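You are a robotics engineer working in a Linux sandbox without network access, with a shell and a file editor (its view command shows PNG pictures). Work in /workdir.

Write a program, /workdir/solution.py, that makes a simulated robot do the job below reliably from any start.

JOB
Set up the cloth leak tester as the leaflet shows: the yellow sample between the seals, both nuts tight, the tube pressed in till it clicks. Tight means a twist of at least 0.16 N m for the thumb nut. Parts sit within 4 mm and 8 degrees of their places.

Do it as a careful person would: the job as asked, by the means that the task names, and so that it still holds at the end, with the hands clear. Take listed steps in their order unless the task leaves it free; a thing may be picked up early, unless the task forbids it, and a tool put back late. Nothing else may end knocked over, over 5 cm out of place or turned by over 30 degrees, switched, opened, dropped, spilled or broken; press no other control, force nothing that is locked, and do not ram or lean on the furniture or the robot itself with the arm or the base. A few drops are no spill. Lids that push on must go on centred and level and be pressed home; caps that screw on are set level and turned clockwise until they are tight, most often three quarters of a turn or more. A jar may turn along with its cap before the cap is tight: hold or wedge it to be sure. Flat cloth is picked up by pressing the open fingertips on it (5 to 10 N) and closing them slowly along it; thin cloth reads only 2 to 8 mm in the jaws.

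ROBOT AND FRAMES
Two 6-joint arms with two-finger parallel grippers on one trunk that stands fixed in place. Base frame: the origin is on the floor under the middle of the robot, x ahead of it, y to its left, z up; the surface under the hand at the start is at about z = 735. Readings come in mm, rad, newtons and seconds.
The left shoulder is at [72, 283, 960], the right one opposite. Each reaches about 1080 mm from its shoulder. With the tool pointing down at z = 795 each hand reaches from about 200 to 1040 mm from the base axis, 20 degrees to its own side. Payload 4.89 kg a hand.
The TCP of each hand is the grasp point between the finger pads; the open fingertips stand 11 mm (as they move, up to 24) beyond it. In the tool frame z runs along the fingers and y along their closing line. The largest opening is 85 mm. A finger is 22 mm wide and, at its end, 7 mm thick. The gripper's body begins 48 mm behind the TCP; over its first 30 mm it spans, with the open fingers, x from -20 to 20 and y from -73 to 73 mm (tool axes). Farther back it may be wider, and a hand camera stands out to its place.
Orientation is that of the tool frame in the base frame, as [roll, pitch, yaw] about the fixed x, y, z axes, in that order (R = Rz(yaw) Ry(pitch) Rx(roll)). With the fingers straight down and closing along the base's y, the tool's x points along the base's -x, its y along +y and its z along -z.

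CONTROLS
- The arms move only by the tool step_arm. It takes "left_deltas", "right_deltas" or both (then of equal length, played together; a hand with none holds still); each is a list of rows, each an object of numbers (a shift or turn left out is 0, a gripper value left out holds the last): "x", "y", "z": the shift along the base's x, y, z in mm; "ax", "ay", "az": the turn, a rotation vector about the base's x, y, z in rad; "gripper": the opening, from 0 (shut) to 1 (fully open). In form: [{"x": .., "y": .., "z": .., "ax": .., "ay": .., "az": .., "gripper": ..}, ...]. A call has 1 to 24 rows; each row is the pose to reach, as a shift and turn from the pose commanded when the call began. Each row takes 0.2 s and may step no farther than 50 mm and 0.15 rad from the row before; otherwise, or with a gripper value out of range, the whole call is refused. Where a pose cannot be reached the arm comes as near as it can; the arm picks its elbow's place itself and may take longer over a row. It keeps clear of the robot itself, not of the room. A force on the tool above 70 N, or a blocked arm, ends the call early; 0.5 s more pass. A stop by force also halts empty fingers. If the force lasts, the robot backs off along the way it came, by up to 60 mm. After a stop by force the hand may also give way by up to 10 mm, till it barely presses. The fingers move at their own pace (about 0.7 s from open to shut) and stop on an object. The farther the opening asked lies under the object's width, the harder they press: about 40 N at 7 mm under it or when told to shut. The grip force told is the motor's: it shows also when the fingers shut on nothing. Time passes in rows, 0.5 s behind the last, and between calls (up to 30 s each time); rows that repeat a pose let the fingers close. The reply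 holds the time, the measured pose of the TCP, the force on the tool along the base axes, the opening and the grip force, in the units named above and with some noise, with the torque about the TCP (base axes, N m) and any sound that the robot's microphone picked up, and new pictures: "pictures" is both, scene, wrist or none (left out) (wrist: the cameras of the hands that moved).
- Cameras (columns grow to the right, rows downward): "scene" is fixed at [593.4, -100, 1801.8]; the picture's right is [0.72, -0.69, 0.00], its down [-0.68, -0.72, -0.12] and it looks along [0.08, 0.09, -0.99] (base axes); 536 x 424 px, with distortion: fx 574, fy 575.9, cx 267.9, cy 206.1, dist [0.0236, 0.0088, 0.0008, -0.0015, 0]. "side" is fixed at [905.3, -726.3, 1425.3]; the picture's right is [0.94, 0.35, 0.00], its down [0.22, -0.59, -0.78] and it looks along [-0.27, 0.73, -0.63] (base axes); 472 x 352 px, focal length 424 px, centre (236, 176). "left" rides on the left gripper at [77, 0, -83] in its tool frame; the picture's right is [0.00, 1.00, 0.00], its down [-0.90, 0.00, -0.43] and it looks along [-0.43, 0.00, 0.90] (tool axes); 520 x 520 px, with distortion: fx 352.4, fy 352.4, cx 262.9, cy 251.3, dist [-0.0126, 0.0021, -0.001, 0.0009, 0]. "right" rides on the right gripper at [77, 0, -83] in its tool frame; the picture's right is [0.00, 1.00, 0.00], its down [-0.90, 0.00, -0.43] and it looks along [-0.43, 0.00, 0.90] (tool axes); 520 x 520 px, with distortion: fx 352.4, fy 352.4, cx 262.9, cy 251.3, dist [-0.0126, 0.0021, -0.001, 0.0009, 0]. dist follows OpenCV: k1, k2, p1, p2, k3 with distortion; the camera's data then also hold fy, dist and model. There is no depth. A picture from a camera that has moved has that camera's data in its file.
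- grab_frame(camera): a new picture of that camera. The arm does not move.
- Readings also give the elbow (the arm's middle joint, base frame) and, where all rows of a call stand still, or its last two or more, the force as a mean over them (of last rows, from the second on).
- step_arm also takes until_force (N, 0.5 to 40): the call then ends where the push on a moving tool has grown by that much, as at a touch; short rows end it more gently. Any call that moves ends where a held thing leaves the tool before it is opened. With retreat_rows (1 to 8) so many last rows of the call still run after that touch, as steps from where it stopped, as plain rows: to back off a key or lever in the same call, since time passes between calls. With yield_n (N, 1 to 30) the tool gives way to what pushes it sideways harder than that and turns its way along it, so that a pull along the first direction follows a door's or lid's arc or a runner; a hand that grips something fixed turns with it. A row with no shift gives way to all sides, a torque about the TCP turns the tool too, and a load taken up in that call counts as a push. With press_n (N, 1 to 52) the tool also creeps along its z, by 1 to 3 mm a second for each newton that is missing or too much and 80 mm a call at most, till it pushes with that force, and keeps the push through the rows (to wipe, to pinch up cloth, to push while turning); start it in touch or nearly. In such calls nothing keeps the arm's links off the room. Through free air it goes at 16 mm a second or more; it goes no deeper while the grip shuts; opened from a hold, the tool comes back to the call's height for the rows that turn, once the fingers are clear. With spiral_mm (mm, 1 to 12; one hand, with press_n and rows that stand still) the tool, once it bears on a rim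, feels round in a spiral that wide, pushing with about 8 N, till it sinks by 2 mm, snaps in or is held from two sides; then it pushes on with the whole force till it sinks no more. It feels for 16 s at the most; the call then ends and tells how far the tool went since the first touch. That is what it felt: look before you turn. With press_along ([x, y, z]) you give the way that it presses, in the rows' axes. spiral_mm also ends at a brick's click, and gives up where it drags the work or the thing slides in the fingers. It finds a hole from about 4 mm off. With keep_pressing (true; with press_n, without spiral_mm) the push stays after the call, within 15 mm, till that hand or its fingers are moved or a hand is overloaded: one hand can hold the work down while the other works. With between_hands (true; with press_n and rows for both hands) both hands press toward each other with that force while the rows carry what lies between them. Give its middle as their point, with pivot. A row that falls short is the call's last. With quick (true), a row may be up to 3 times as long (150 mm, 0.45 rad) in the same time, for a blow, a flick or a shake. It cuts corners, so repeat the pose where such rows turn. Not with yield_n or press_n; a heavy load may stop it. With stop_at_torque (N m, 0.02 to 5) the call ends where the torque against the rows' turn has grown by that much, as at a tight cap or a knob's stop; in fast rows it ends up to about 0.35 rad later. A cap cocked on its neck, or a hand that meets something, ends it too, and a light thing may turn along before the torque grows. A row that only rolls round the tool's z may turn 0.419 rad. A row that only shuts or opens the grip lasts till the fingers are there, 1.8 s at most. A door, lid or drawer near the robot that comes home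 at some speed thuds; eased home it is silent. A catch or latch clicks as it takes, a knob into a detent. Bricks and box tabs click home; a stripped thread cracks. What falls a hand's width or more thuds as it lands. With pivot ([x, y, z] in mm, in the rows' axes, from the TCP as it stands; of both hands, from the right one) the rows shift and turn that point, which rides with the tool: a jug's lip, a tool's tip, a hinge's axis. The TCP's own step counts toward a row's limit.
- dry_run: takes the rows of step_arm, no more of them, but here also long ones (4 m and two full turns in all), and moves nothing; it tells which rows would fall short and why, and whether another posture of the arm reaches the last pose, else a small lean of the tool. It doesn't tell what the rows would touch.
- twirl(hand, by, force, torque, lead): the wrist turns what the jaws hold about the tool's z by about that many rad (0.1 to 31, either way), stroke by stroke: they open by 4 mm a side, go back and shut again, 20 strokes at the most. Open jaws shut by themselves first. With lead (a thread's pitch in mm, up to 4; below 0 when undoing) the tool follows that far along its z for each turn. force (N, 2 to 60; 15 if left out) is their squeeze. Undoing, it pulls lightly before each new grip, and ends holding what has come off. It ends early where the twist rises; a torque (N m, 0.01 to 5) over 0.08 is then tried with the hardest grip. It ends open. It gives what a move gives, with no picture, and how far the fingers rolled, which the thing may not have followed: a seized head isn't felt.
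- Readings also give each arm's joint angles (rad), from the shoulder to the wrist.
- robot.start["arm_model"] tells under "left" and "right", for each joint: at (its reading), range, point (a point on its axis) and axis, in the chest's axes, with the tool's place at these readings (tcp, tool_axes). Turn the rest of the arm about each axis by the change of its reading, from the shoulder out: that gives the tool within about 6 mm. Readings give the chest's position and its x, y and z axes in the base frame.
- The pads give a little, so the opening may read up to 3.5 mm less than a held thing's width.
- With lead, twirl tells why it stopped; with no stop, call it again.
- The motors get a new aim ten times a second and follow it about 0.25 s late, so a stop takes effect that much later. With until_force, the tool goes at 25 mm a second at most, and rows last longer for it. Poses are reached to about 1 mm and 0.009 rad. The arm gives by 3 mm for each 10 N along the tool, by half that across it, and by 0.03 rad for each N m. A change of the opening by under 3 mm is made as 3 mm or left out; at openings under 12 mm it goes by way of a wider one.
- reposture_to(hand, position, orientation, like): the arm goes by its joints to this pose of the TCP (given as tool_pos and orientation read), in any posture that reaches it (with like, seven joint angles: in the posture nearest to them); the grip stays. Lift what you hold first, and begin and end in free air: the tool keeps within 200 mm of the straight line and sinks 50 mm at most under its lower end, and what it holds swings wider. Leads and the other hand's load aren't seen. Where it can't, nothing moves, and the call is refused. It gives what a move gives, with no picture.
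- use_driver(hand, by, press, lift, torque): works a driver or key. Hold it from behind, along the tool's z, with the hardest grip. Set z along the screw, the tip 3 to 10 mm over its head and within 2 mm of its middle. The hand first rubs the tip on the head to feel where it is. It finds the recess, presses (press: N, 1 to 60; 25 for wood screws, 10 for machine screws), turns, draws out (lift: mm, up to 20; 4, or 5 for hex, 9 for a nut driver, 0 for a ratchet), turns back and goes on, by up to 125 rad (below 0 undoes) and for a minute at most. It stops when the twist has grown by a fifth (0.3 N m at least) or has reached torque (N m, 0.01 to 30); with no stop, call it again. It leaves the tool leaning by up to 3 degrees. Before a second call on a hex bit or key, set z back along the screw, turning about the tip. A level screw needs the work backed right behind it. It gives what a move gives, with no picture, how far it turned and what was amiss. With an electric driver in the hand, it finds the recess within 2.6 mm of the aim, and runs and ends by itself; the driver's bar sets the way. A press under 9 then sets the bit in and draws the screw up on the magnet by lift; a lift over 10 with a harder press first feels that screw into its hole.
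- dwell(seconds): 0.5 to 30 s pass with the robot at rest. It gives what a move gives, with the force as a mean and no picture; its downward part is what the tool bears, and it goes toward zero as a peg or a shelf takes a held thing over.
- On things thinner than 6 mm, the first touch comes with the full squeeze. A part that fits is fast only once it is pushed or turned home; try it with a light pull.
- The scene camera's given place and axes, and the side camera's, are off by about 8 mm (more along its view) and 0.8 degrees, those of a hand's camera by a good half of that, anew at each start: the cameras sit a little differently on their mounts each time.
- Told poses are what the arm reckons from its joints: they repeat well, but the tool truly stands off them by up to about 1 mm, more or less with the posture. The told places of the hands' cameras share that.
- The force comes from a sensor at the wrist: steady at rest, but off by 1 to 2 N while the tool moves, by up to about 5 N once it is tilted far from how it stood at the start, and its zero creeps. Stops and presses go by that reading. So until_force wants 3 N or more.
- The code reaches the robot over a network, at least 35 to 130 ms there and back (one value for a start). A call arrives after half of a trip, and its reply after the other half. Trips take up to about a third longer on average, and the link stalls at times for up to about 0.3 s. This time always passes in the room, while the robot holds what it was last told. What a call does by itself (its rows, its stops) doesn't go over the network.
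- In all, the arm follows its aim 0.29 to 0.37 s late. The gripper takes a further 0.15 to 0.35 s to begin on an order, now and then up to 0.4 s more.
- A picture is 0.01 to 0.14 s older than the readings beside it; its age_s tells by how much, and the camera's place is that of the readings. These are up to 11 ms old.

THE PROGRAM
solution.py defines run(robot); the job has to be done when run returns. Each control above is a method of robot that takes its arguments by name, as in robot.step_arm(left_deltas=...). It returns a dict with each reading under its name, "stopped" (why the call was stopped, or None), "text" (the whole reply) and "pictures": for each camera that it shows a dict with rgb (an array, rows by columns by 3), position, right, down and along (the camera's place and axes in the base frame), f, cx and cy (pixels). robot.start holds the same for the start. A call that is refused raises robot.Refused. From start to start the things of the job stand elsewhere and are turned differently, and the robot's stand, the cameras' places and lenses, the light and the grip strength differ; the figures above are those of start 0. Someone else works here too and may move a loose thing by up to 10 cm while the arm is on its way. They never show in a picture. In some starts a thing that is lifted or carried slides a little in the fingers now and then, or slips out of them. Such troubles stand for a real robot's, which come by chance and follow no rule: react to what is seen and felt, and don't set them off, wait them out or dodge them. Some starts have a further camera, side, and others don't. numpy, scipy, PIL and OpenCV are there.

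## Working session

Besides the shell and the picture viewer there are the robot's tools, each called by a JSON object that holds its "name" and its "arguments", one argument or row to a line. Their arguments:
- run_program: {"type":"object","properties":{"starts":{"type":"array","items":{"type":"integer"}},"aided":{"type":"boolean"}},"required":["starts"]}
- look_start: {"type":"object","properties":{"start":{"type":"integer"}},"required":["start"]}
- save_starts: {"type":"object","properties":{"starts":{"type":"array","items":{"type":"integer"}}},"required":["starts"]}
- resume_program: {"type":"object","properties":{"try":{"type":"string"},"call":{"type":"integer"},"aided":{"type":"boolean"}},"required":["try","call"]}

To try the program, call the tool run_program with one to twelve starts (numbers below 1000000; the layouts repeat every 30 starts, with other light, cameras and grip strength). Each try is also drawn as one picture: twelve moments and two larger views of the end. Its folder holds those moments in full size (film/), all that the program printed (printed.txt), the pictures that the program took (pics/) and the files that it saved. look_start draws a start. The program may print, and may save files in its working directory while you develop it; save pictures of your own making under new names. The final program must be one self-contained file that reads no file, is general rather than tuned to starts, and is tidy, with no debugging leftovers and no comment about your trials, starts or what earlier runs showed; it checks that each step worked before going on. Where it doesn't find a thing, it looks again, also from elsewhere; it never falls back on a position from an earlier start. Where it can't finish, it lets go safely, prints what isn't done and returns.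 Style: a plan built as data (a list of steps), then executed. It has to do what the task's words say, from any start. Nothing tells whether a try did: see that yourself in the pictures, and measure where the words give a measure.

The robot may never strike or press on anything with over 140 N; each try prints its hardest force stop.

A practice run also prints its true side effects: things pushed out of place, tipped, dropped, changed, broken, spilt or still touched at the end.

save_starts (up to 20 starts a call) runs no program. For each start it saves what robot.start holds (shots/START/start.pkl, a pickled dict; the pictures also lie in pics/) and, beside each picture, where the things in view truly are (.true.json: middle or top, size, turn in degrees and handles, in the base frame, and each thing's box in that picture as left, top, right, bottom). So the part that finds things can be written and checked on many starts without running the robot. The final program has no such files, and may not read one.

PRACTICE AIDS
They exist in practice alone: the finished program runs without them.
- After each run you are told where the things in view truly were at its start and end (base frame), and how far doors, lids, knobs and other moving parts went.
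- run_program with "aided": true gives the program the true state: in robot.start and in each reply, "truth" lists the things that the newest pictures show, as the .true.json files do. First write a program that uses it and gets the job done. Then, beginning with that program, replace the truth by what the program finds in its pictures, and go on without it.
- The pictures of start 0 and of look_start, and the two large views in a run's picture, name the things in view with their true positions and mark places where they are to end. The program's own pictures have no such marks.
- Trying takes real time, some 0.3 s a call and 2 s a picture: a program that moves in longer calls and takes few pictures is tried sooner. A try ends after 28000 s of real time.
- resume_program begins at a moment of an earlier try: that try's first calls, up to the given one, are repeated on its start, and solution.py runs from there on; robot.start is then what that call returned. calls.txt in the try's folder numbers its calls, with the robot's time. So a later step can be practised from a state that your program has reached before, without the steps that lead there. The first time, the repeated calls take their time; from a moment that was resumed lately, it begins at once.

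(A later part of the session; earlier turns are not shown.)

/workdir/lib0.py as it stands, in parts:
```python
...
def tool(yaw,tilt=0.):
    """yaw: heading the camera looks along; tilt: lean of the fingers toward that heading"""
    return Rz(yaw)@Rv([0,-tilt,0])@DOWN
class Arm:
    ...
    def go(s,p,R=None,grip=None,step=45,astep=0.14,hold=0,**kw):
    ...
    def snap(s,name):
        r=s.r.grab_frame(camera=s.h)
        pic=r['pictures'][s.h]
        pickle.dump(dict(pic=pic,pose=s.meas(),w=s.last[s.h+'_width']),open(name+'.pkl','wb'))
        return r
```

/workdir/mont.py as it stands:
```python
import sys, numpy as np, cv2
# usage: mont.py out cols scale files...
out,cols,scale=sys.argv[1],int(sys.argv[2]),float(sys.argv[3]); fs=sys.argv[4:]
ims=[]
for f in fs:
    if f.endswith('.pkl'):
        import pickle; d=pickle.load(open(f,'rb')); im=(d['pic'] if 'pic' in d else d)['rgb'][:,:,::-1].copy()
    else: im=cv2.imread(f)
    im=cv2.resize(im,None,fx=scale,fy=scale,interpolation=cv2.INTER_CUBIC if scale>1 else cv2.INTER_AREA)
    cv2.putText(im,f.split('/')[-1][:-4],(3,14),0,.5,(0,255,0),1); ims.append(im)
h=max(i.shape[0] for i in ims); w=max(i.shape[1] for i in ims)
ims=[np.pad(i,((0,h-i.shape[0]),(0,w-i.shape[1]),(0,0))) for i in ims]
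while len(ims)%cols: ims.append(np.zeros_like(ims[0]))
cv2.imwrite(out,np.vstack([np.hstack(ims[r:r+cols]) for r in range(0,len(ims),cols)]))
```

View /workdir/v/a.png

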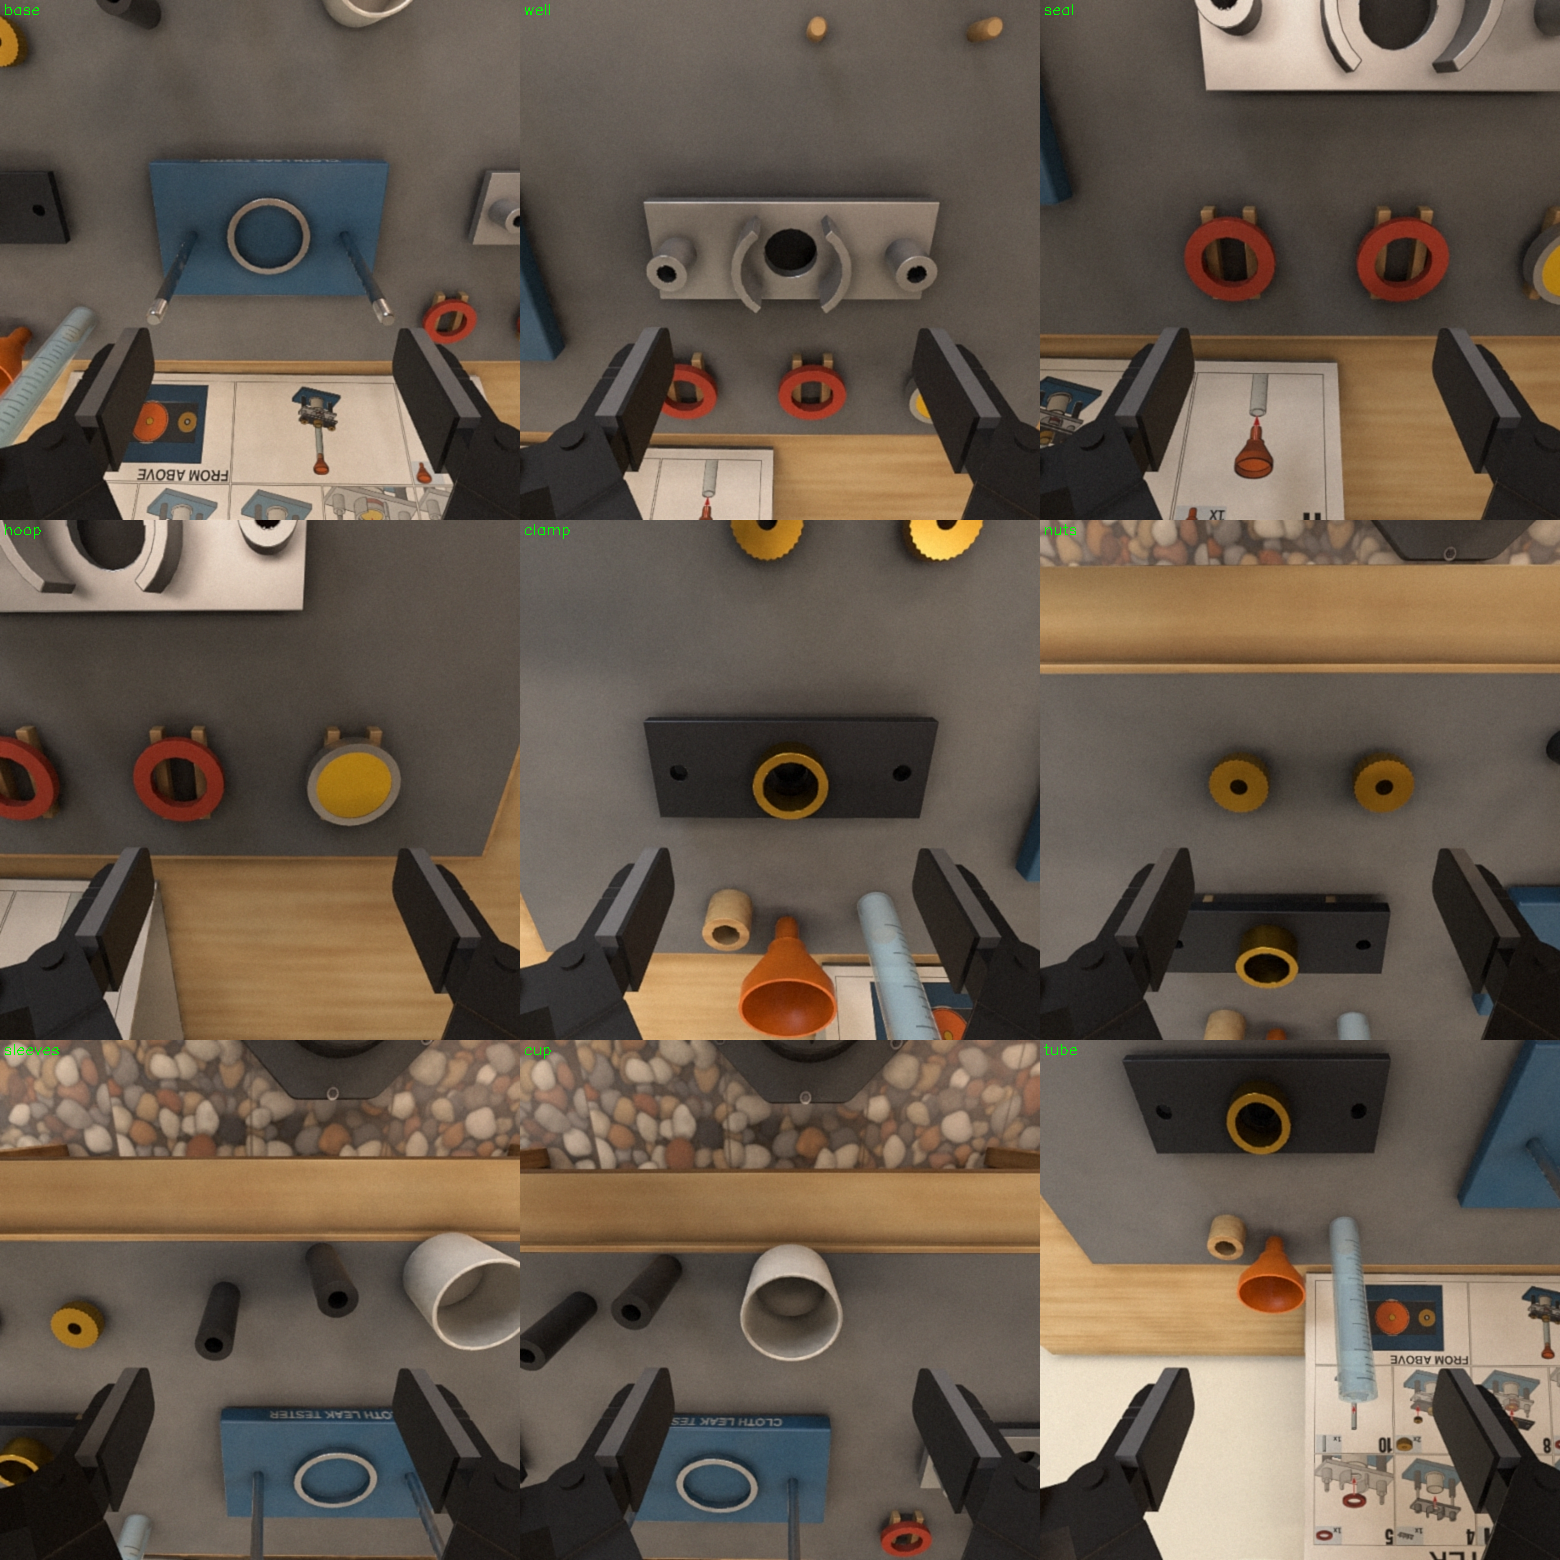

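View /workdir/runs/004_start4/film.png

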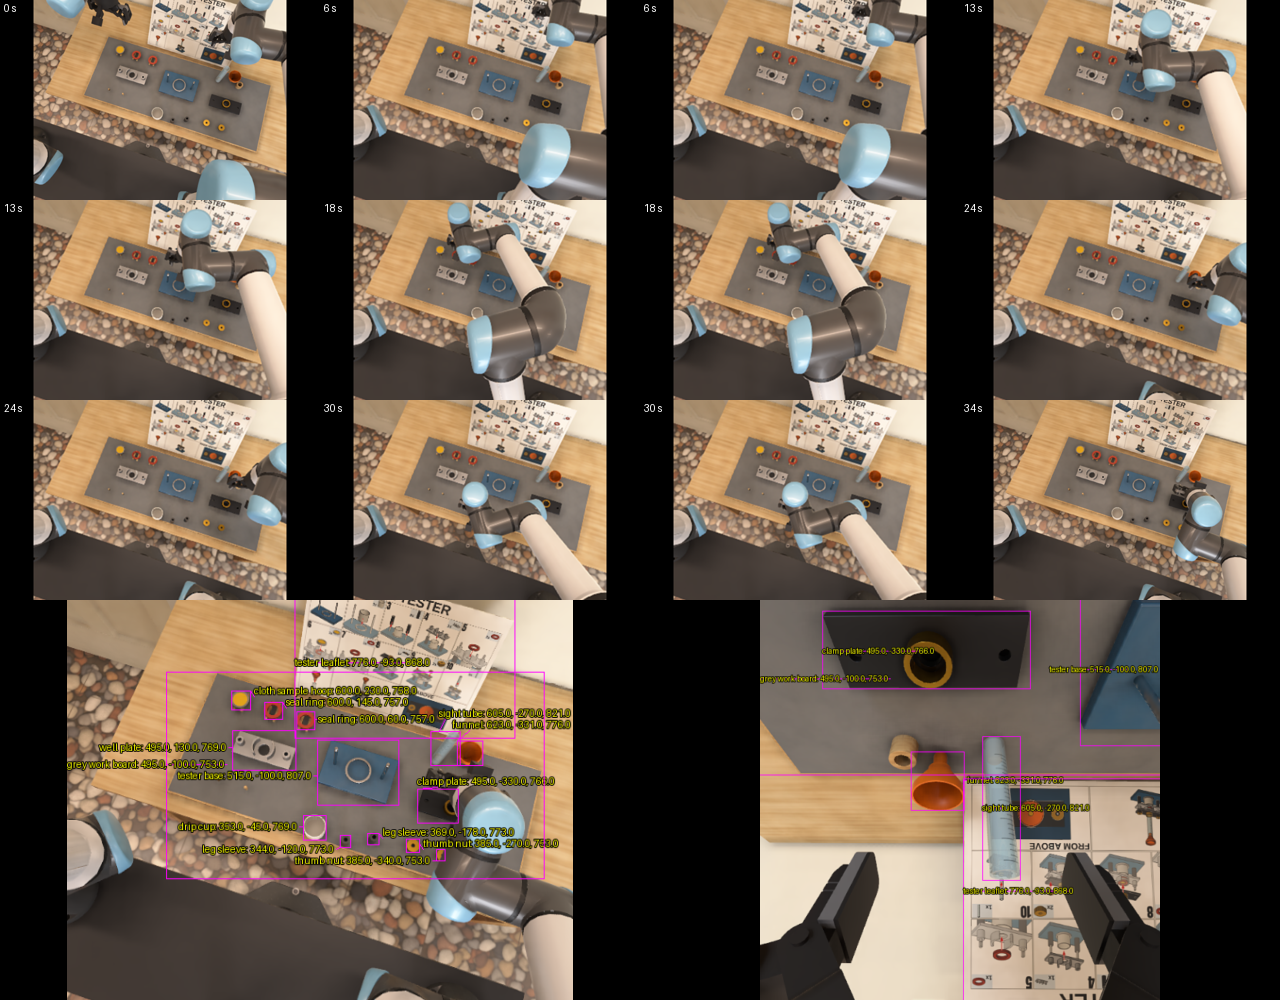

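```bash
cd /workdir; cat > solution.py <<'E'
import sys; sys.path.insert(0,'/workdir')
from lib0 import *
def run(robot):
    o=np.array([495.,-100,0]); a=np.radians(-90)
    U=np.array([np.cos(a),np.sin(a),0]); V=np.array([-U[1],U[0],0]); Z=np.array([0,0,1.])
    P=lambda u,v,z:o+u*U+v*V+z*Z
    L=Arm(robot,'left'); A=Arm(robot,'right')
    r=L.go([350,700,1100])
    def look(name,target,dist,yaw,tilt,up=None):
        R=tool(yaw,tilt); cam=target-dist*(R@np.array([-.431,0,.9024]))
        p=cam-R@np.array([77,0,-83.])
        if up: 
            A.go([*A.p[:2],up]); A.go([*p[:2],up],R)
        A.go(p,R,hold=2); r=A.snap(name); print(name,p.round(),A.last['right_joint angles'])
        return r
    for i,(y,t) in enumerate([(0,0),(1.5,0),(2.9,0),(1.5,-.4),(0,-.4),(-1.5,0),(-2.4,0),(-1.5,.4),(0,.45),(0.8,.4)]):
        look(f'base{i}',P(0,20,800),240,y,t,up=1000 if i==0 else None)
    look('rod0',P(58,20,860),135,0,0.0)
    look('rod1',P(58,20,860),125,0,0.75)
    look('rod2',P(-58,20,860),125,0,0.75)
    for i,(y,t) in enumerate([(0,0),(1.5,0),(0,-.4),(-1.5,0),(0,.55)]):
        look(f'well{i}',P(-230,0,775),165,y,t,up=1000 if i==0 else None)
    look('well5',P(-288,0,780),125,0,-.4)
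    look('seal0',P(-245,105,757),135,0,-.3,up=900)
    look('seal1',P(-290,105,757),170,-1.2,0.4,up=900)
    look('hoop0',P(-330,105,757),135,0,-.3,up=900)
    for i,(y,t) in enumerate([(0,-.4),(1.5,0),(0,0),(0,.5)]):
        look(f'clamp{i}',P(230,0,770),165,y,t,up=1000 if i<3 else None)
    look('nut0',P(170,-110,755),135,0,-.4,up=950)
    look('nut1',P(170,-110,755),145,1.57,.6,up=950)
    look('sleeve0',P(78,-126,800),130,0,-.4,up=950)
    look('sleeve1',P(78,-126,780),170,1.57,.6,up=950)
    look('cup0',P(-55,-142,780),150,0,-.4,up=950)
    look('funnel0',P(231,128,780),230,0,-.4,up=1000)
    look('funnel1',P(231,128,775),200,0.9,.6,up=1000)
    look('tube0',P(170,110,896),135,0,-.4,up=1000)
    look('tube1',P(170,110,830),250,0,.7,up=1000)
    A.go(P(200,-50,1000),tool(0))
    A.go(P(-100,-80,900),tool(0))
    for w in (85,70,56,44,29,19,0):
        A.go(A.p,grip=w,hold=5); A.snap(f'w{w}'); print(A.last['right_width'])
    for c in ('scene','side'):
        robot.grab_frame(camera=c)
E
```

```text
(no output)
```

{"name": "run_program", "arguments": {
  "starts": [4]
}}

```text
start 4: the program ran to its end; ended at 177 s after 123 calls; force stops 1, the hardest at 119 N; side effects: none; picture: runs/005_start4/film.png
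truly, at the start (base frame, mm): drip cup middle [353.0, -45.0, 769.0], turned -151.0 degrees; leg sleeve middle [369.0, -178.0, 773.0], turned 62.0 degrees; leg sleeve middle [344.0, -120.0, 773.0], turned -169.0 degrees; well plate middle [495.0, 130.0, 769.0], turned -90.0 degrees; seal ring middle [600.0, 60.0, 757.0], turned -90.0 degrees; seal ring middle [600.0, 145.0, 757.0], turned -90.0 degrees; cloth sample hoop middle [600.0, 230.0, 758.0], turned -90.0 degrees; clamp plate middle [495.0, -330.0, 766.0], turned -90.0 degrees; funnel middle [623.0, -331.0, 776.0], turned -73.0 degrees; thumb nut middle [385.0, -270.0, 753.0], turned -90.0 degrees; thumb nut middle [385.0, -340.0, 753.0], turned -90.0 degrees; sight tube middle [605.0, -270.0, 821.0], turned -90.0 degrees; tester leaflet middle [776.0, -93.0, 868.0], turned -91.0 degrees; tester base middle [515.0, -100.0, 807.0], turned -90.0 degrees; grey work board middle [495.0, -100.0, 753.0], turned -90.0 degrees
truly, at the end (base frame, mm): drip cup middle [353.0, -45.0, 769.0], turned -151.0 degrees; leg sleeve middle [369.0, -178.0, 773.0], turned 62.0 degrees; leg sleeve middle [344.0, -120.0, 773.0], turned -169.0 degrees; well plate middle [495.0, 130.0, 769.0], turned -90.0 degrees; seal ring middle [600.0, 60.0, 757.0], turned -90.0 degrees; seal ring middle [600.0, 145.0, 757.0], turned -90.0 degrees; cloth sample hoop middle [600.0, 230.0, 758.0], turned -90.0 degrees; clamp plate middle [498.0, -330.0, 766.0], turned -90.0 degrees; funnel middle [623.0, -331.0, 776.0], turned -73.0 degrees; thumb nut middle [385.0, -270.0, 753.0], turned -90.0 degrees; thumb nut middle [385.0, -340.0, 753.0], turned -90.0 degrees; sight tube middle [605.0, -270.0, 821.0], turned -90.0 degrees; tester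 base middle [515.0, -100.0, 807.0], turned -90.0 degrees; grey work board middle [495.0, -100.0, 753.0], turned -90.0 degrees; tester leaflet middle [776.0, -93.0, 868.0], turned -91.0 degrees
0]
left_orientation: [-3.141, 0.0, 3.141]
left_wrist_force: [-0.1, -0.1, 0.0]
left_wrist_torque: [0.02, 0.0, -0.01]
left_width: 85.2
left_grasp_force: 0.0
left_joint angles: [-1.108, -0.264, 0.0, 1.906, 1.642, 1.571, -1.108]
left_elbow: [16.8, 318.1, 1370.
short [ 369.  -214.7  950. ] [ 368.9 -214.6  952.4] t: 125.4
left_tool_pos: [349.6, 700.2, 1100.0]
left_orientation: [-3.141, 0.0, 3.141]
left_wrist_force: [0.1, 0.1, 0.1]
left_wrist_torque: [-0.01, 0.02, -0.02]
left_width: 85.2
left_grasp_force: 0.1
left_joint angles: [-1.108, -0.264, 0.0, 1.906, 1.642, 1.571, -1.108]
left_elbow: [16.8, 318.1, 1370.
sleeve1 [ 369. -215.  840.] [-0.223, -0.066, 0.0, 2.628, 2.412, 0.983, -1.838]
short [ 369.  -214.7  950. ] [ 368.1 -214.5  951.8] t: 128.5
left_tool_pos: [349.6, 700.3, 1100.0]
left_orientation: [-3.141, 0.0, 3.141]
left_wrist_force: [-0.1, -0.4, -0.1]
left_wrist_torque: [0.07, -0.01, -0.01]
left_width: 85.2
left_grasp_force: 0.1
left_joint angles: [-1.108, -0.264, 0.0, 1.906, 1.642, 1.571, -1.108]
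left_elbow: [16.8, 318.1, 13
cup0 [385. -45. 823.] [0.492, 0.401, 0.0, 1.922, 1.967, 1.393, 0.457]
short [ 651.1 -331.  1000. ] [ 650.9 -331.6 1001.9] t: 137.6
left_tool_pos: [349.7, 700.2, 1100.0]
left_orientation: [-3.141, 0.0, 3.141]
left_wrist_force: [0.0, -0.2, 0.0]
left_wrist_torque: [0.04, 0.0, -0.01]
left_width: 85.2
left_grasp_force: 0.1
left_joint angles: [-1.108, -0.264, 0.0, 1.906, 1.642, 1.571, -1.108]
left_elbow: [16.8, 318.1, 1370.0
funnel0 [ 651. -331.  903.] [-0.065, 0.557, 0.0, 1.417, 1.58, 1.6, -0.061]
funnel1 [ 584. -380.  850.] [-0.459, 0.274, 0.0, 2.307, 2.73, 0.984, -1.311]
short [ 637.4 -270.  1000. ] [ 637.  -270.5 1002. ] t: 149.6
left_tool_pos: [349.6, 700.4, 1099.9]
left_orientation: [-3.141, 0.0, 3.141]
left_wrist_force: [-0.3, 0.2, 0.5]
left_wrist_torque: [-0.02, -0.03, 0.0]
left_width: 85.2
left_grasp_force: 0.0
left_joint angles: [-1.108, -0.264, 0.0, 1.906, 1.642, 1.571, -1.108]
left_elbow: [16.8, 318.1, 1370.
tube0 [ 637. -270.  924.] [0.024, 0.532, 0.0, 1.4, 1.534, 1.562, 0.023]
tube1 [ 490. -270.  919.] [0.058, 0.037, 0.0, 2.601, 3.337, 1.611, 0.047]
short [ 445. -300. 1000.] [ 444.3 -300.3 1002.1] t: 157.9
left_tool_pos: [349.6, 700.3, 1100.0]
left_orientation: [-3.141, 0.0, 3.141]
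left_wrist_force: [-0.1, 0.0, 0.1]
left_wrist_torque: [0.0, -0.01, -0.01]
left_width: 85.2
left_grasp_force: 0.0
left_joint angles: [-1.108, -0.264, 0.0, 1.906, 1.642, 1.571, -1.108]
left_elbow: [16.8, 318.1, 1370.
85.2
70.5
56.5
44.5
29.2
19.2
0.0
```

```bash
cd /workdir/runs/005_start4; grep -v '^left_' printed.txt | cut -c1-220 | head -60; python3 ../../mont.py ../../v/a.png 3 1 rod0.pkl rod1.pkl well2.pkl well4.pkl well5.pkl seal1.pkl clamp0.pkl clamp3.pkl nut1.pkl
```

```text
base0 [ 489. -100.  934.] [0.389, 0.192, 0.0, 1.918, 2.11, 1.571, 0.389]
base1 [ 513. -126.  934.] [0.323, 0.206, 0.0, 1.899, 2.101, 1.567, -1.178]
base2 [ 541. -106.  934.] [0.342, 0.279, 0.0, 1.806, 2.086, 1.573, -2.555]
base3 [517. -72. 933.] [0.552, 0.424, 0.0, 1.587, 1.766, 1.894, -0.911]
base4 [ 543. -100.  933.] [0.302, 0.464, 0.0, 1.491, 1.569, 1.454, 0.281]
base5 [513. -74. 934.] [0.414, 0.269, 0.0, 1.819, 2.091, 1.567, 1.916]
base6 [534. -82. 934.] [0.386, 0.295, 0.0, 1.784, 2.08, 1.569, 2.787]
base7 [510. -24. 913.] [0.632, 0.489, 0.0, 1.55, 1.819, 1.904, 2.173]
base8 [ 433. -100.  909.] [0.548, 0.103, 0.0, 2.318, 2.813, 1.799, 0.503]
base9 [ 462. -155.  913.] [0.178, -0.003, 0.0, 2.379, 2.709, 1.337, -0.585]
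rod0 [ 534. -158.  899.] [0.253, 0.253, 0.0, 1.944, 2.199, 1.569, 0.251]
rod1 [ 512. -158.  898.] [0.387, 0.3, 0.0, 2.416, 3.431, 1.829, 0.286]
rod2 [512. -42. 898.] [0.635, 0.414, 0.0, 2.182, 3.243, 1.986, 0.49]
well0 [501. 130. 841.] [0.705, 0.665, 0.0, 1.478, 2.143, 1.573, 0.707]
well1 [495. 136. 841.] [0.714, 0.665, 0.0, 1.475, 2.143, 1.567, -0.787]
well2 [526. 130. 833.] [0.604, 0.845, 0.0, 1.127, 1.639, 1.346, 0.567]
well3 [495. 124. 841.] [0.702, 0.648, 0.0, 1.508, 2.159, 1.569, 2.201]
well4 [466. 130. 834.] [0.881, 0.637, 0.0, 1.796, 2.812, 1.986, 0.803]
well5 [528. 188. 798.] [0.661, 0.991, 0.0, 0.946, 1.618, 1.328, 0.618]
seal0 [629. 145. 789.] [0.564, 1.072, 0.0, 0.806, 1.623, 1.41, 0.541]
seal1 [591. 212. 823.] [0.813, 1.121, 0.0, 0.66, 1.602, 1.929, 2.044]
short [629.4 230.  900. ] [626.2 227.8 899.7] t: 77.6

short [629.4 230.  788.5] [625.7 227.7 788.4] t: 79.3
hoop0 [629. 230. 789.] [0.654, 1.253, 0.0, 0.445, 1.497, 1.426, 0.73]
short [ 629.4  230.  1000. ] [624.7 226.5 915.2] t: 80.9
short [ 526.1 -330.  1000. ] [ 520.  -334.2  914.4] t: 84.4

STOP stopped in row 6 (right hand): the force on the tool passed its limit at 119 N (the readings are from after the stop); the commanded pose is now the measured one
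clamp0 [ 526. -330.  828.] [-0.089, 0.473, 0.0, 1.979, 2.098, 1.599, 0.003]
short [ 522.1 -333.3 1000. ] [ 522.1 -333.2 1002.3] t: 88.3
clamp1 [ 495. -324.  836.] [-0.093, 0.166, 0.0, 2.276, 2.447, 1.566, -1.592]
short [ 495.4 -324.1 1000. ] [ 494.3 -324.6 1001.9] t: 94.9
r
clamp2 [ 501. -330.  836.] [-0.099, 0.178, 0.0, 2.26, 2.443, 1.576, -0.099]
short [ 468.6 -330.   830.7] [ 468.1 -329.9  832.9] t: 101.7
clamp3 [ 469. -330.  831.] [-0.155, 0.204, 0.0, 2.679, 3.382, 1.496, -0.136]
short [ 468.6 -330.   950. ] [ 467.7 -329.7  951.8] t: 103.2
short [ 417.4 -270.   950. ] [ 417.1 -269.7  952. ] t: 105.3

nut0 [ 417. -270.  783.] [0.038, 0.318, 0.0, 2.194, 2.114, 1.562, 0.038]
short [ 385. -285.  950.] [ 385.4 -285.2  952.1] t: 112.1
short [ 385.  -285.   802.7] [ 384.5 -284.7  804.9] t: 114.0
nut1 [ 385. -285.  803.] [-0.435, 0.063, 0.0, 2.627, 2.414, 1.028, -2.082]
short [ 385. -285.  950.] [ 383.9 -284.8  951.9] t: 115.6
sleeve0 [ 402. -178.  823.] [0.239, 0.276, 0.0, 2.1, 1.99, 1.485, 0.223]
short [ 401.7 -178.   950. ] [ 401.1 -178.1  952. ] t: 122.0
short [ 369.  -214.7  950. ] [ 368.9 -214.6  952.4] t: 125.4
sleeve1 [ 369. -215.  840.] [-0.223, -0.066, 0.0, 2.628, 2.412, 0.983, -1.838]
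short [ 369.  -214.7  950. ] [ 368.1 -214.5  951.8] t: 128.5
cup0 [385. -45. 823.] [0.492, 0.401, 0.0, 1.922, 1.967, 1.393, 0.457]
short [ 651.1 -331.  1000. ] [ 650.9 -331.6 1001.9] t: 137.6
funnel0 [ 651. -331.  903.] [-0.065, 0.557, 0.0, 1.417, 1.58, 1.6, -0.061]
funnel1 [ 584. -380.  850.] [-0.459, 0.274, 0.0, 2.307, 2.73, 0.984, -1.311]
short [ 637.4 -270.  1000. ] [ 637.  -270.5 1002. ] t: 149.6
tube0 [ 637. -270.  924.] [0.024, 0.532, 0.0, 1.4, 1.534, 1.562, 0.023]
tube1 [ 490. -270.  919.] [0.058, 0.037, 0.0, 2.601, 3.337, 1.611, 0.047]
short [ 445. -300. 1000.] [ 444.3 -300.3 1002.1] t: 157.9
85.2
70.5
```

View /workdir/v/a.png

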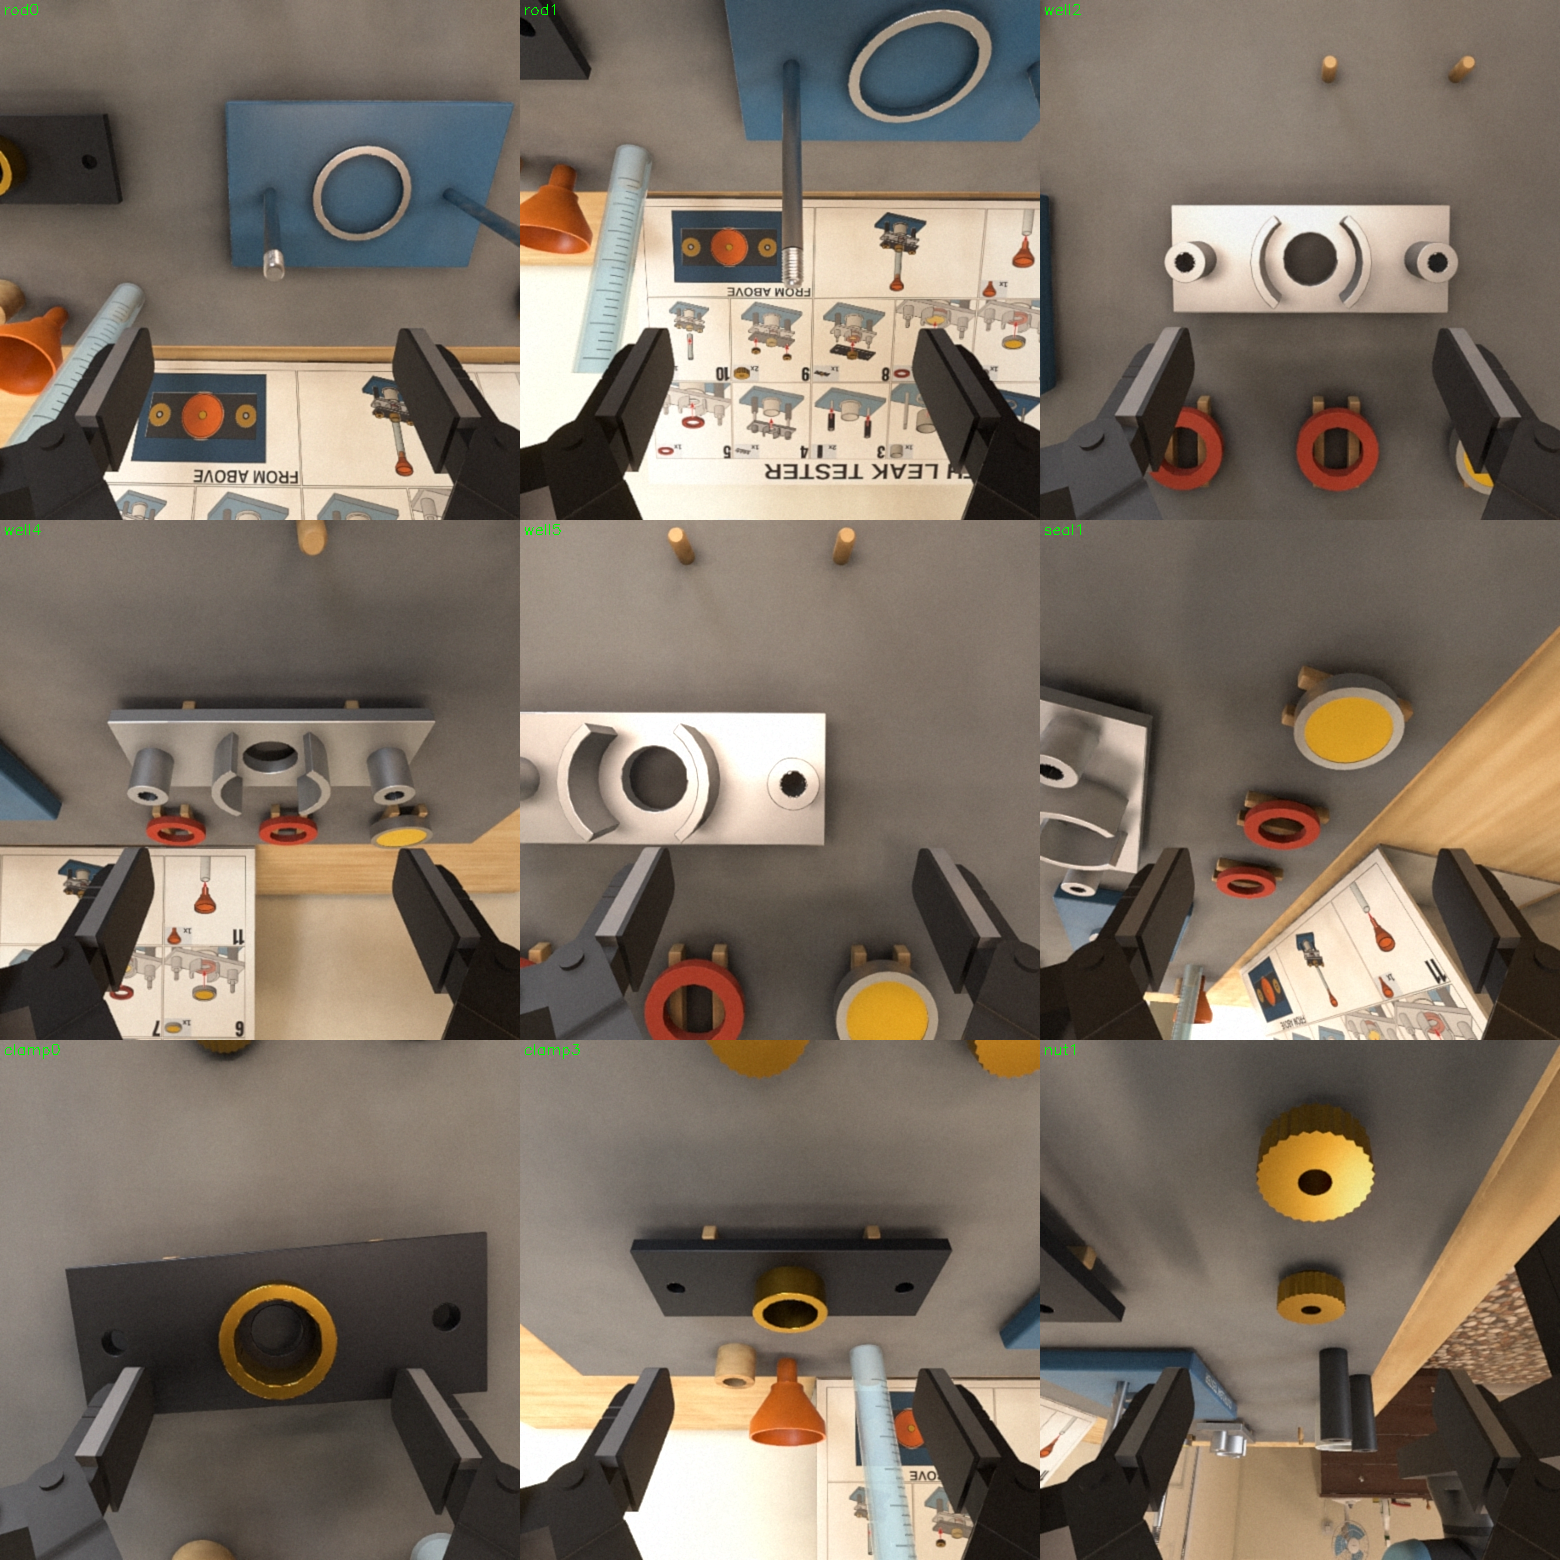

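```bash
cd /workdir; cat > meas.py <<'E'
"""dev tool: bundle adjust part dimensions and hand-eye from the exploration pictures"""
import numpy as np, pickle, cv2, sys
from scipy.spatial.transform import Rotation as Rot
from scipy.optimize import least_squares
def Rv(v): return Rot.from_rotvec(v).as_matrix()
class Cam:
    def __init__(s,pic):
        s.pic=pic; s.R0=np.array([pic['right'],pic['down'],pic['along']]).T; u,_,vt=np.linalg.svd(s.R0); s.R0=u@vt
        s.p0=np.array(pic['position'],float); s.set(np.zeros(6))
        s.img=cv2.GaussianBlur(np.sqrt(pic['rgb'].astype(np.float32)/255),(0,0),.8)
    def set(s,c):
        s.p=s.p0+s.R0@c[:3]; s.R=s.R0@Rv(c[3:6]*.01); s.k=1+(c[6]*.01 if len(c)>6 else 0)
    def proj(s,P):
        q=(P-s.p)@s.R; x,y=q[...,0]/q[...,2],q[...,1]/q[...,2]
        k1,k2,p1,p2,k3=s.pic['dist']; r2=x*x+y*y; g=1+k1*r2+k2*r2*r2
        return np.stack([s.pic['cx']+s.k*s.pic['f']*(x*g+2*p1*x*y+p2*(r2+2*x*x)),s.pic['cy']+s.k*s.pic['fy']*(y*g+p1*(r2+2*y*y)+2*p2*x*y)],-1)
def circ(x,y,z,r,n=48,a0=0,a1=2*np.pi):
    a=a0+(np.arange(n)+.5)/n*(a1-a0)
    return np.c_[x+r*np.cos(a),y+r*np.sin(a),np.full(n,z)],np.c_[-np.sin(a),np.cos(a),0*a]
def seg(a,b,n=16):
    a=np.array(a,float); b=np.array(b,float); t=(np.arange(n)[:,None]+1)/(n+1)
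    return a+t*(b-a),np.tile((b-a)/np.linalg.norm(b-a),(n,1))
def rect(hx,hy,z):
    c=[(hx,hy,z),(-hx,hy,z),(-hx,-hy,z),(hx,-hy,z)]
    return [seg(c[i],c[(i+1)%4]) for i in range(4)]
def sil(x,y,z0,z1,r0,r1,eye,n=12):
    d=eye[:2]-[x,y]; D=np.linalg.norm(d); b=np.arctan2(d[1],d[0])
    re=r0+(r1-r0)*(eye[2]-z0)/(z1-z0); h=np.arccos(np.clip(re/D,-1,1))
    return [seg((x+r0*np.cos(a),y+r0*np.sin(a),z0),(x+r1*np.cos(a),y+r1*np.sin(a),z1),n) for a in(b+h,b-h)]
def inside(solids,P):
    m=np.zeros(P.shape[:-1],bool)
    for s in solids:
        if s[0]=='box': m|=(abs(P[...,0])<s[1]-.3)&(abs(P[...,1])<s[2]-.3)&(P[...,2]>s[3]+.3)&(P[...,2]<s[4]-.3)
        else:
            r=np.hypot(P[...,0]-s[1],P[...,1]-s[2]); m|=(r<s[3]-.3)&(r>s[4]+.3-(s[4]==0))&(P[...,2]>s[5]+.3)&(P[...,2]<s[6]-.3)
    return m
FM=np.zeros((520,520),np.uint8)
cv2.fillPoly(FM,[np.array([(0,435),(70,385),(112,320),(155,320),(162,380),(115,480),(125,520),(0,520)]),np.array([(520,435),(470,385),(432,320),(390,320),(385,380),(425,480),(415,520),(520,520)])],1)
def local(cam,model,par,pose):
    R=Rv([0,0,pose[3]]); eye=(cam.p-pose[:3])@R
    ed,sol=model(par,eye); P=np.vstack([e[0] for e in ed]); T=np.vstack([e[1] for e in ed])
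    return P,T,sol,eye,R
def match(cam,model,par,pose,rng):
    P,T,sol,eye,R=local(cam,model,par,pose)
    d=eye-P; d/=np.linalg.norm(d,axis=1)[:,None]
    vis=~inside(sol,P[:,None]+d[:,None]*np.arange(.6,130,.7)[None,:,None]).any(1)
    W=P@R.T+pose[:3]; q=cam.proj(W); t=cam.proj(W+.2*T@R.T)-q; t/=np.linalg.norm(t,axis=1)[:,None]+1e-9; n=np.c_[-t[:,1],t[:,0]]
    vis&=(q>6).all(1)&(q<513).all(1); qi=q.clip(0,519).astype(int); vis&=FM[qi[:,1],qi[:,0]]==0
    s=np.arange(-rng-1,rng+1.01,.5); prof=0
    for o in(-1,0,1):
        S=(q[:,None]+n[:,None]*s[None,:,None]+o*t[:,None]).astype(np.float32)
        prof=prof+cv2.remap(cam.img,S[...,0],S[...,1],cv2.INTER_LINEAR)/3
    g=np.linalg.norm(prof[:,2:]-prof[:,:-2],axis=2); s=s[1:-1]
    pk=(g[:,1:-1]>=g[:,2:])&(g[:,1:-1]>g[:,:-2]); sc=np.where(pk,np.minimum(g[:,1:-1],.15)*np.exp(-.5*(s[1:-1]/(rng*.6))**2),0); k=sc.argmax(1)+1; i=np.arange(len(k))
    a,b,c=g[i,k-1],g[i,k],g[i,k+1]; off=s[k]+.25*(a-c)/(a-2*b+c-1e-9)
    ok=vis&(sc.max(1)>0)&(b>.02)
    return np.where(ok)[0],q[ok]+n[ok]*off[ok,None],n[ok],np.minimum(b[ok]/.06,1),vis
def solve(items,he,free_he=True,rngs=(10,6,4,3,2,2),nhe=6):
    """items: dict(model,par(dict),free(list),pose,pfree,cams)"""
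    def pack(): return np.r_[he[:nhe] if free_he else [],np.concatenate([np.r_[[it['par'][k] for k in it['free']],it['pose'][it['pfree']]] for it in items])]
    def unpack(x):
        j=0
        if free_he: he[:nhe]=x[:nhe]; j=nhe
        for it in items:
            for k in it['free']: it['par'][k]=x[j]; j+=1
            it['pose'][it['pfree']]=x[j:j+len(it['pfree'])]; j+=len(it['pfree'])
            for c in it['cams']: c.set(he)
    unpack(pack())
    for rng in rngs:
        M=[[match(c,it['model'],it['par'],it['pose'],rng) for c in it['cams']] for it in items]
        x0=pack()
        def res(x,split=False):
            unpack(x); out=[]
            for it,ms in zip(items,M):
                for c,m in zip(it['cams'],ms):
                    P,T,_,_,R=local(c,it['model'],it['par'],it['pose'])
                    out.append(((c.proj(P[m[0]]@R.T+it['pose'][:3])-m[1])*m[2]).sum(1)*m[3])
            return out if split else np.r_[np.concatenate(out),(x-x0)*.3]
        r=least_squares(res,x0,loss='cauchy',f_scale=rng/4,max_nfev=8); unpack(r.x)
    print('med res',[round(float(np.median(abs(o))),2) if len(o) else None for o in res(r.x,True)])
def draw(it,c,scale=2,size=260):
    P,T,_,_,R=local(c,it['model'],it['par'],it['pose']); m=match(c,it['model'],it['par'],it['pose'],2)
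    q=c.proj(P@R.T+it['pose'][:3])[m[4]]
    im=cv2.resize(c.pic['rgb'][:,:,::-1],None,fx=scale,fy=scale,interpolation=cv2.INTER_CUBIC)
    for p in q: cv2.circle(im,tuple(np.round((p+.5)*scale-.5).astype(int)),1,(0,255,0),-1)
    ctr=((q.min(0)+q.max(0))/2*scale).astype(int).clip(size,520*scale-size)
    return im[ctr[1]-size:ctr[1]+size,ctr[0]-size:ctr[0]+size]
def load(n,d='runs/005_start4'): return Cam(pickle.load(open(f'{d}/{n}.pkl','rb'))['pic'])
def base(p,eye):
    ed=rect(p['hx'],p['hy'],p['top'])+[circ(0,0,p['rz'],p['ro']),circ(0,0,p['rz'],p['ri'])]
    sol=[('box',p['hx'],p['hy'],0,p['top']),('cyl',0,0,p['ro'],p['ri'],0,p['rz'])]
    for s in(-1,1):
        ed+=sil(s*p['d'],0,p['top']+10,105,p['rr'],p['rr'],eye); sol.append(('cyl',s*p['d'],0,p['rr'],0,0,123))
    return ed,sol
E
cat > m1.py <<'E'
from meas import *
he=np.zeros(7)
B=dict(model=base,par=dict(hx=85,hy=55,top=16,rz=21,ro=31,ri=26.5,d=58,rr=4),free=[],pose=np.array([515,-100,746,-np.pi/2]),pfree=[0,1,2,3],cams=[load(f'base{i}') for i in range(10)]+[load(f'rod{i}') for i in range(3)])
solve([B],he,rngs=(16,12,8,6))
print(he,B['pose'])
B['free']=['hx','hy','rz','ro','ri','d','rr']
solve([B],he,rngs=(6,4,3,2,2)); print(he.round(2),B['pose'].round(3),{k:round(float(v),2) for k,v in B['par'].items()})
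np.save('he4.npy',he)
cv2.imwrite('v/a.png',np.vstack([np.hstack([draw(B,B['cams'][i],1,260) for i in r]) for r in([0,3,8],[10,11,7])]))
solve([B],he,rngs=(2,2),nhe=7); print(he.round(2),B['pose'].round(3),{k:round(float(v),2) for k,v in B['par'].items()})
E
time python3 m1.py
```

```text
med res [0.41, 0.38, 0.47, 0.33, 0.33, 0.35, 0.45, 0.41, 0.57, 0.47, 0.55, 0.47, 0.48]
[-3.05364034 -6.3967532  -5.82799262 -0.85701311 -0.37386416 -0.06911634
  0.        ] [ 514.35638633 -100.63650059  745.37966481   -1.57140443]
med res [0.17, 0.18, 0.21, 0.24, 0.27, 0.18, 0.21, 0.18, 0.16, 0.16, 0.19, 0.18, 0.19]
[-2.96 -5.45 -5.08 -0.55 -0.39 -0.14  0.  ] [ 514.424 -100.619  744.713   -1.572] {'hx': 84.33, 'hy': 54.68, 'top': 16.0, 'rz': 22.56, 'ro': 30.98, 'ri': 25.94, 'd': 58.01, 'rr': 3.83}
med res [0.17, 0.18, 0.2, 0.24, 0.27, 0.18, 0.21, 0.19, 0.17, 0.17, 0.2, 0.19, 0.19]
[-2.97 -5.46 -5.12 -0.55 -0.39 -0.14  0.02] [ 514.422 -100.619  744.705   -1.572] {'hx': 84.32, 'hy': 54.68, 'top': 16.0, 'rz': 22.56, 'ro': 30.98, 'ri': 25.94, 'd': 58.01, 'rr': 3.83}
real	0m3.756s
user	0m6.496s
sys	0m0.139s
```

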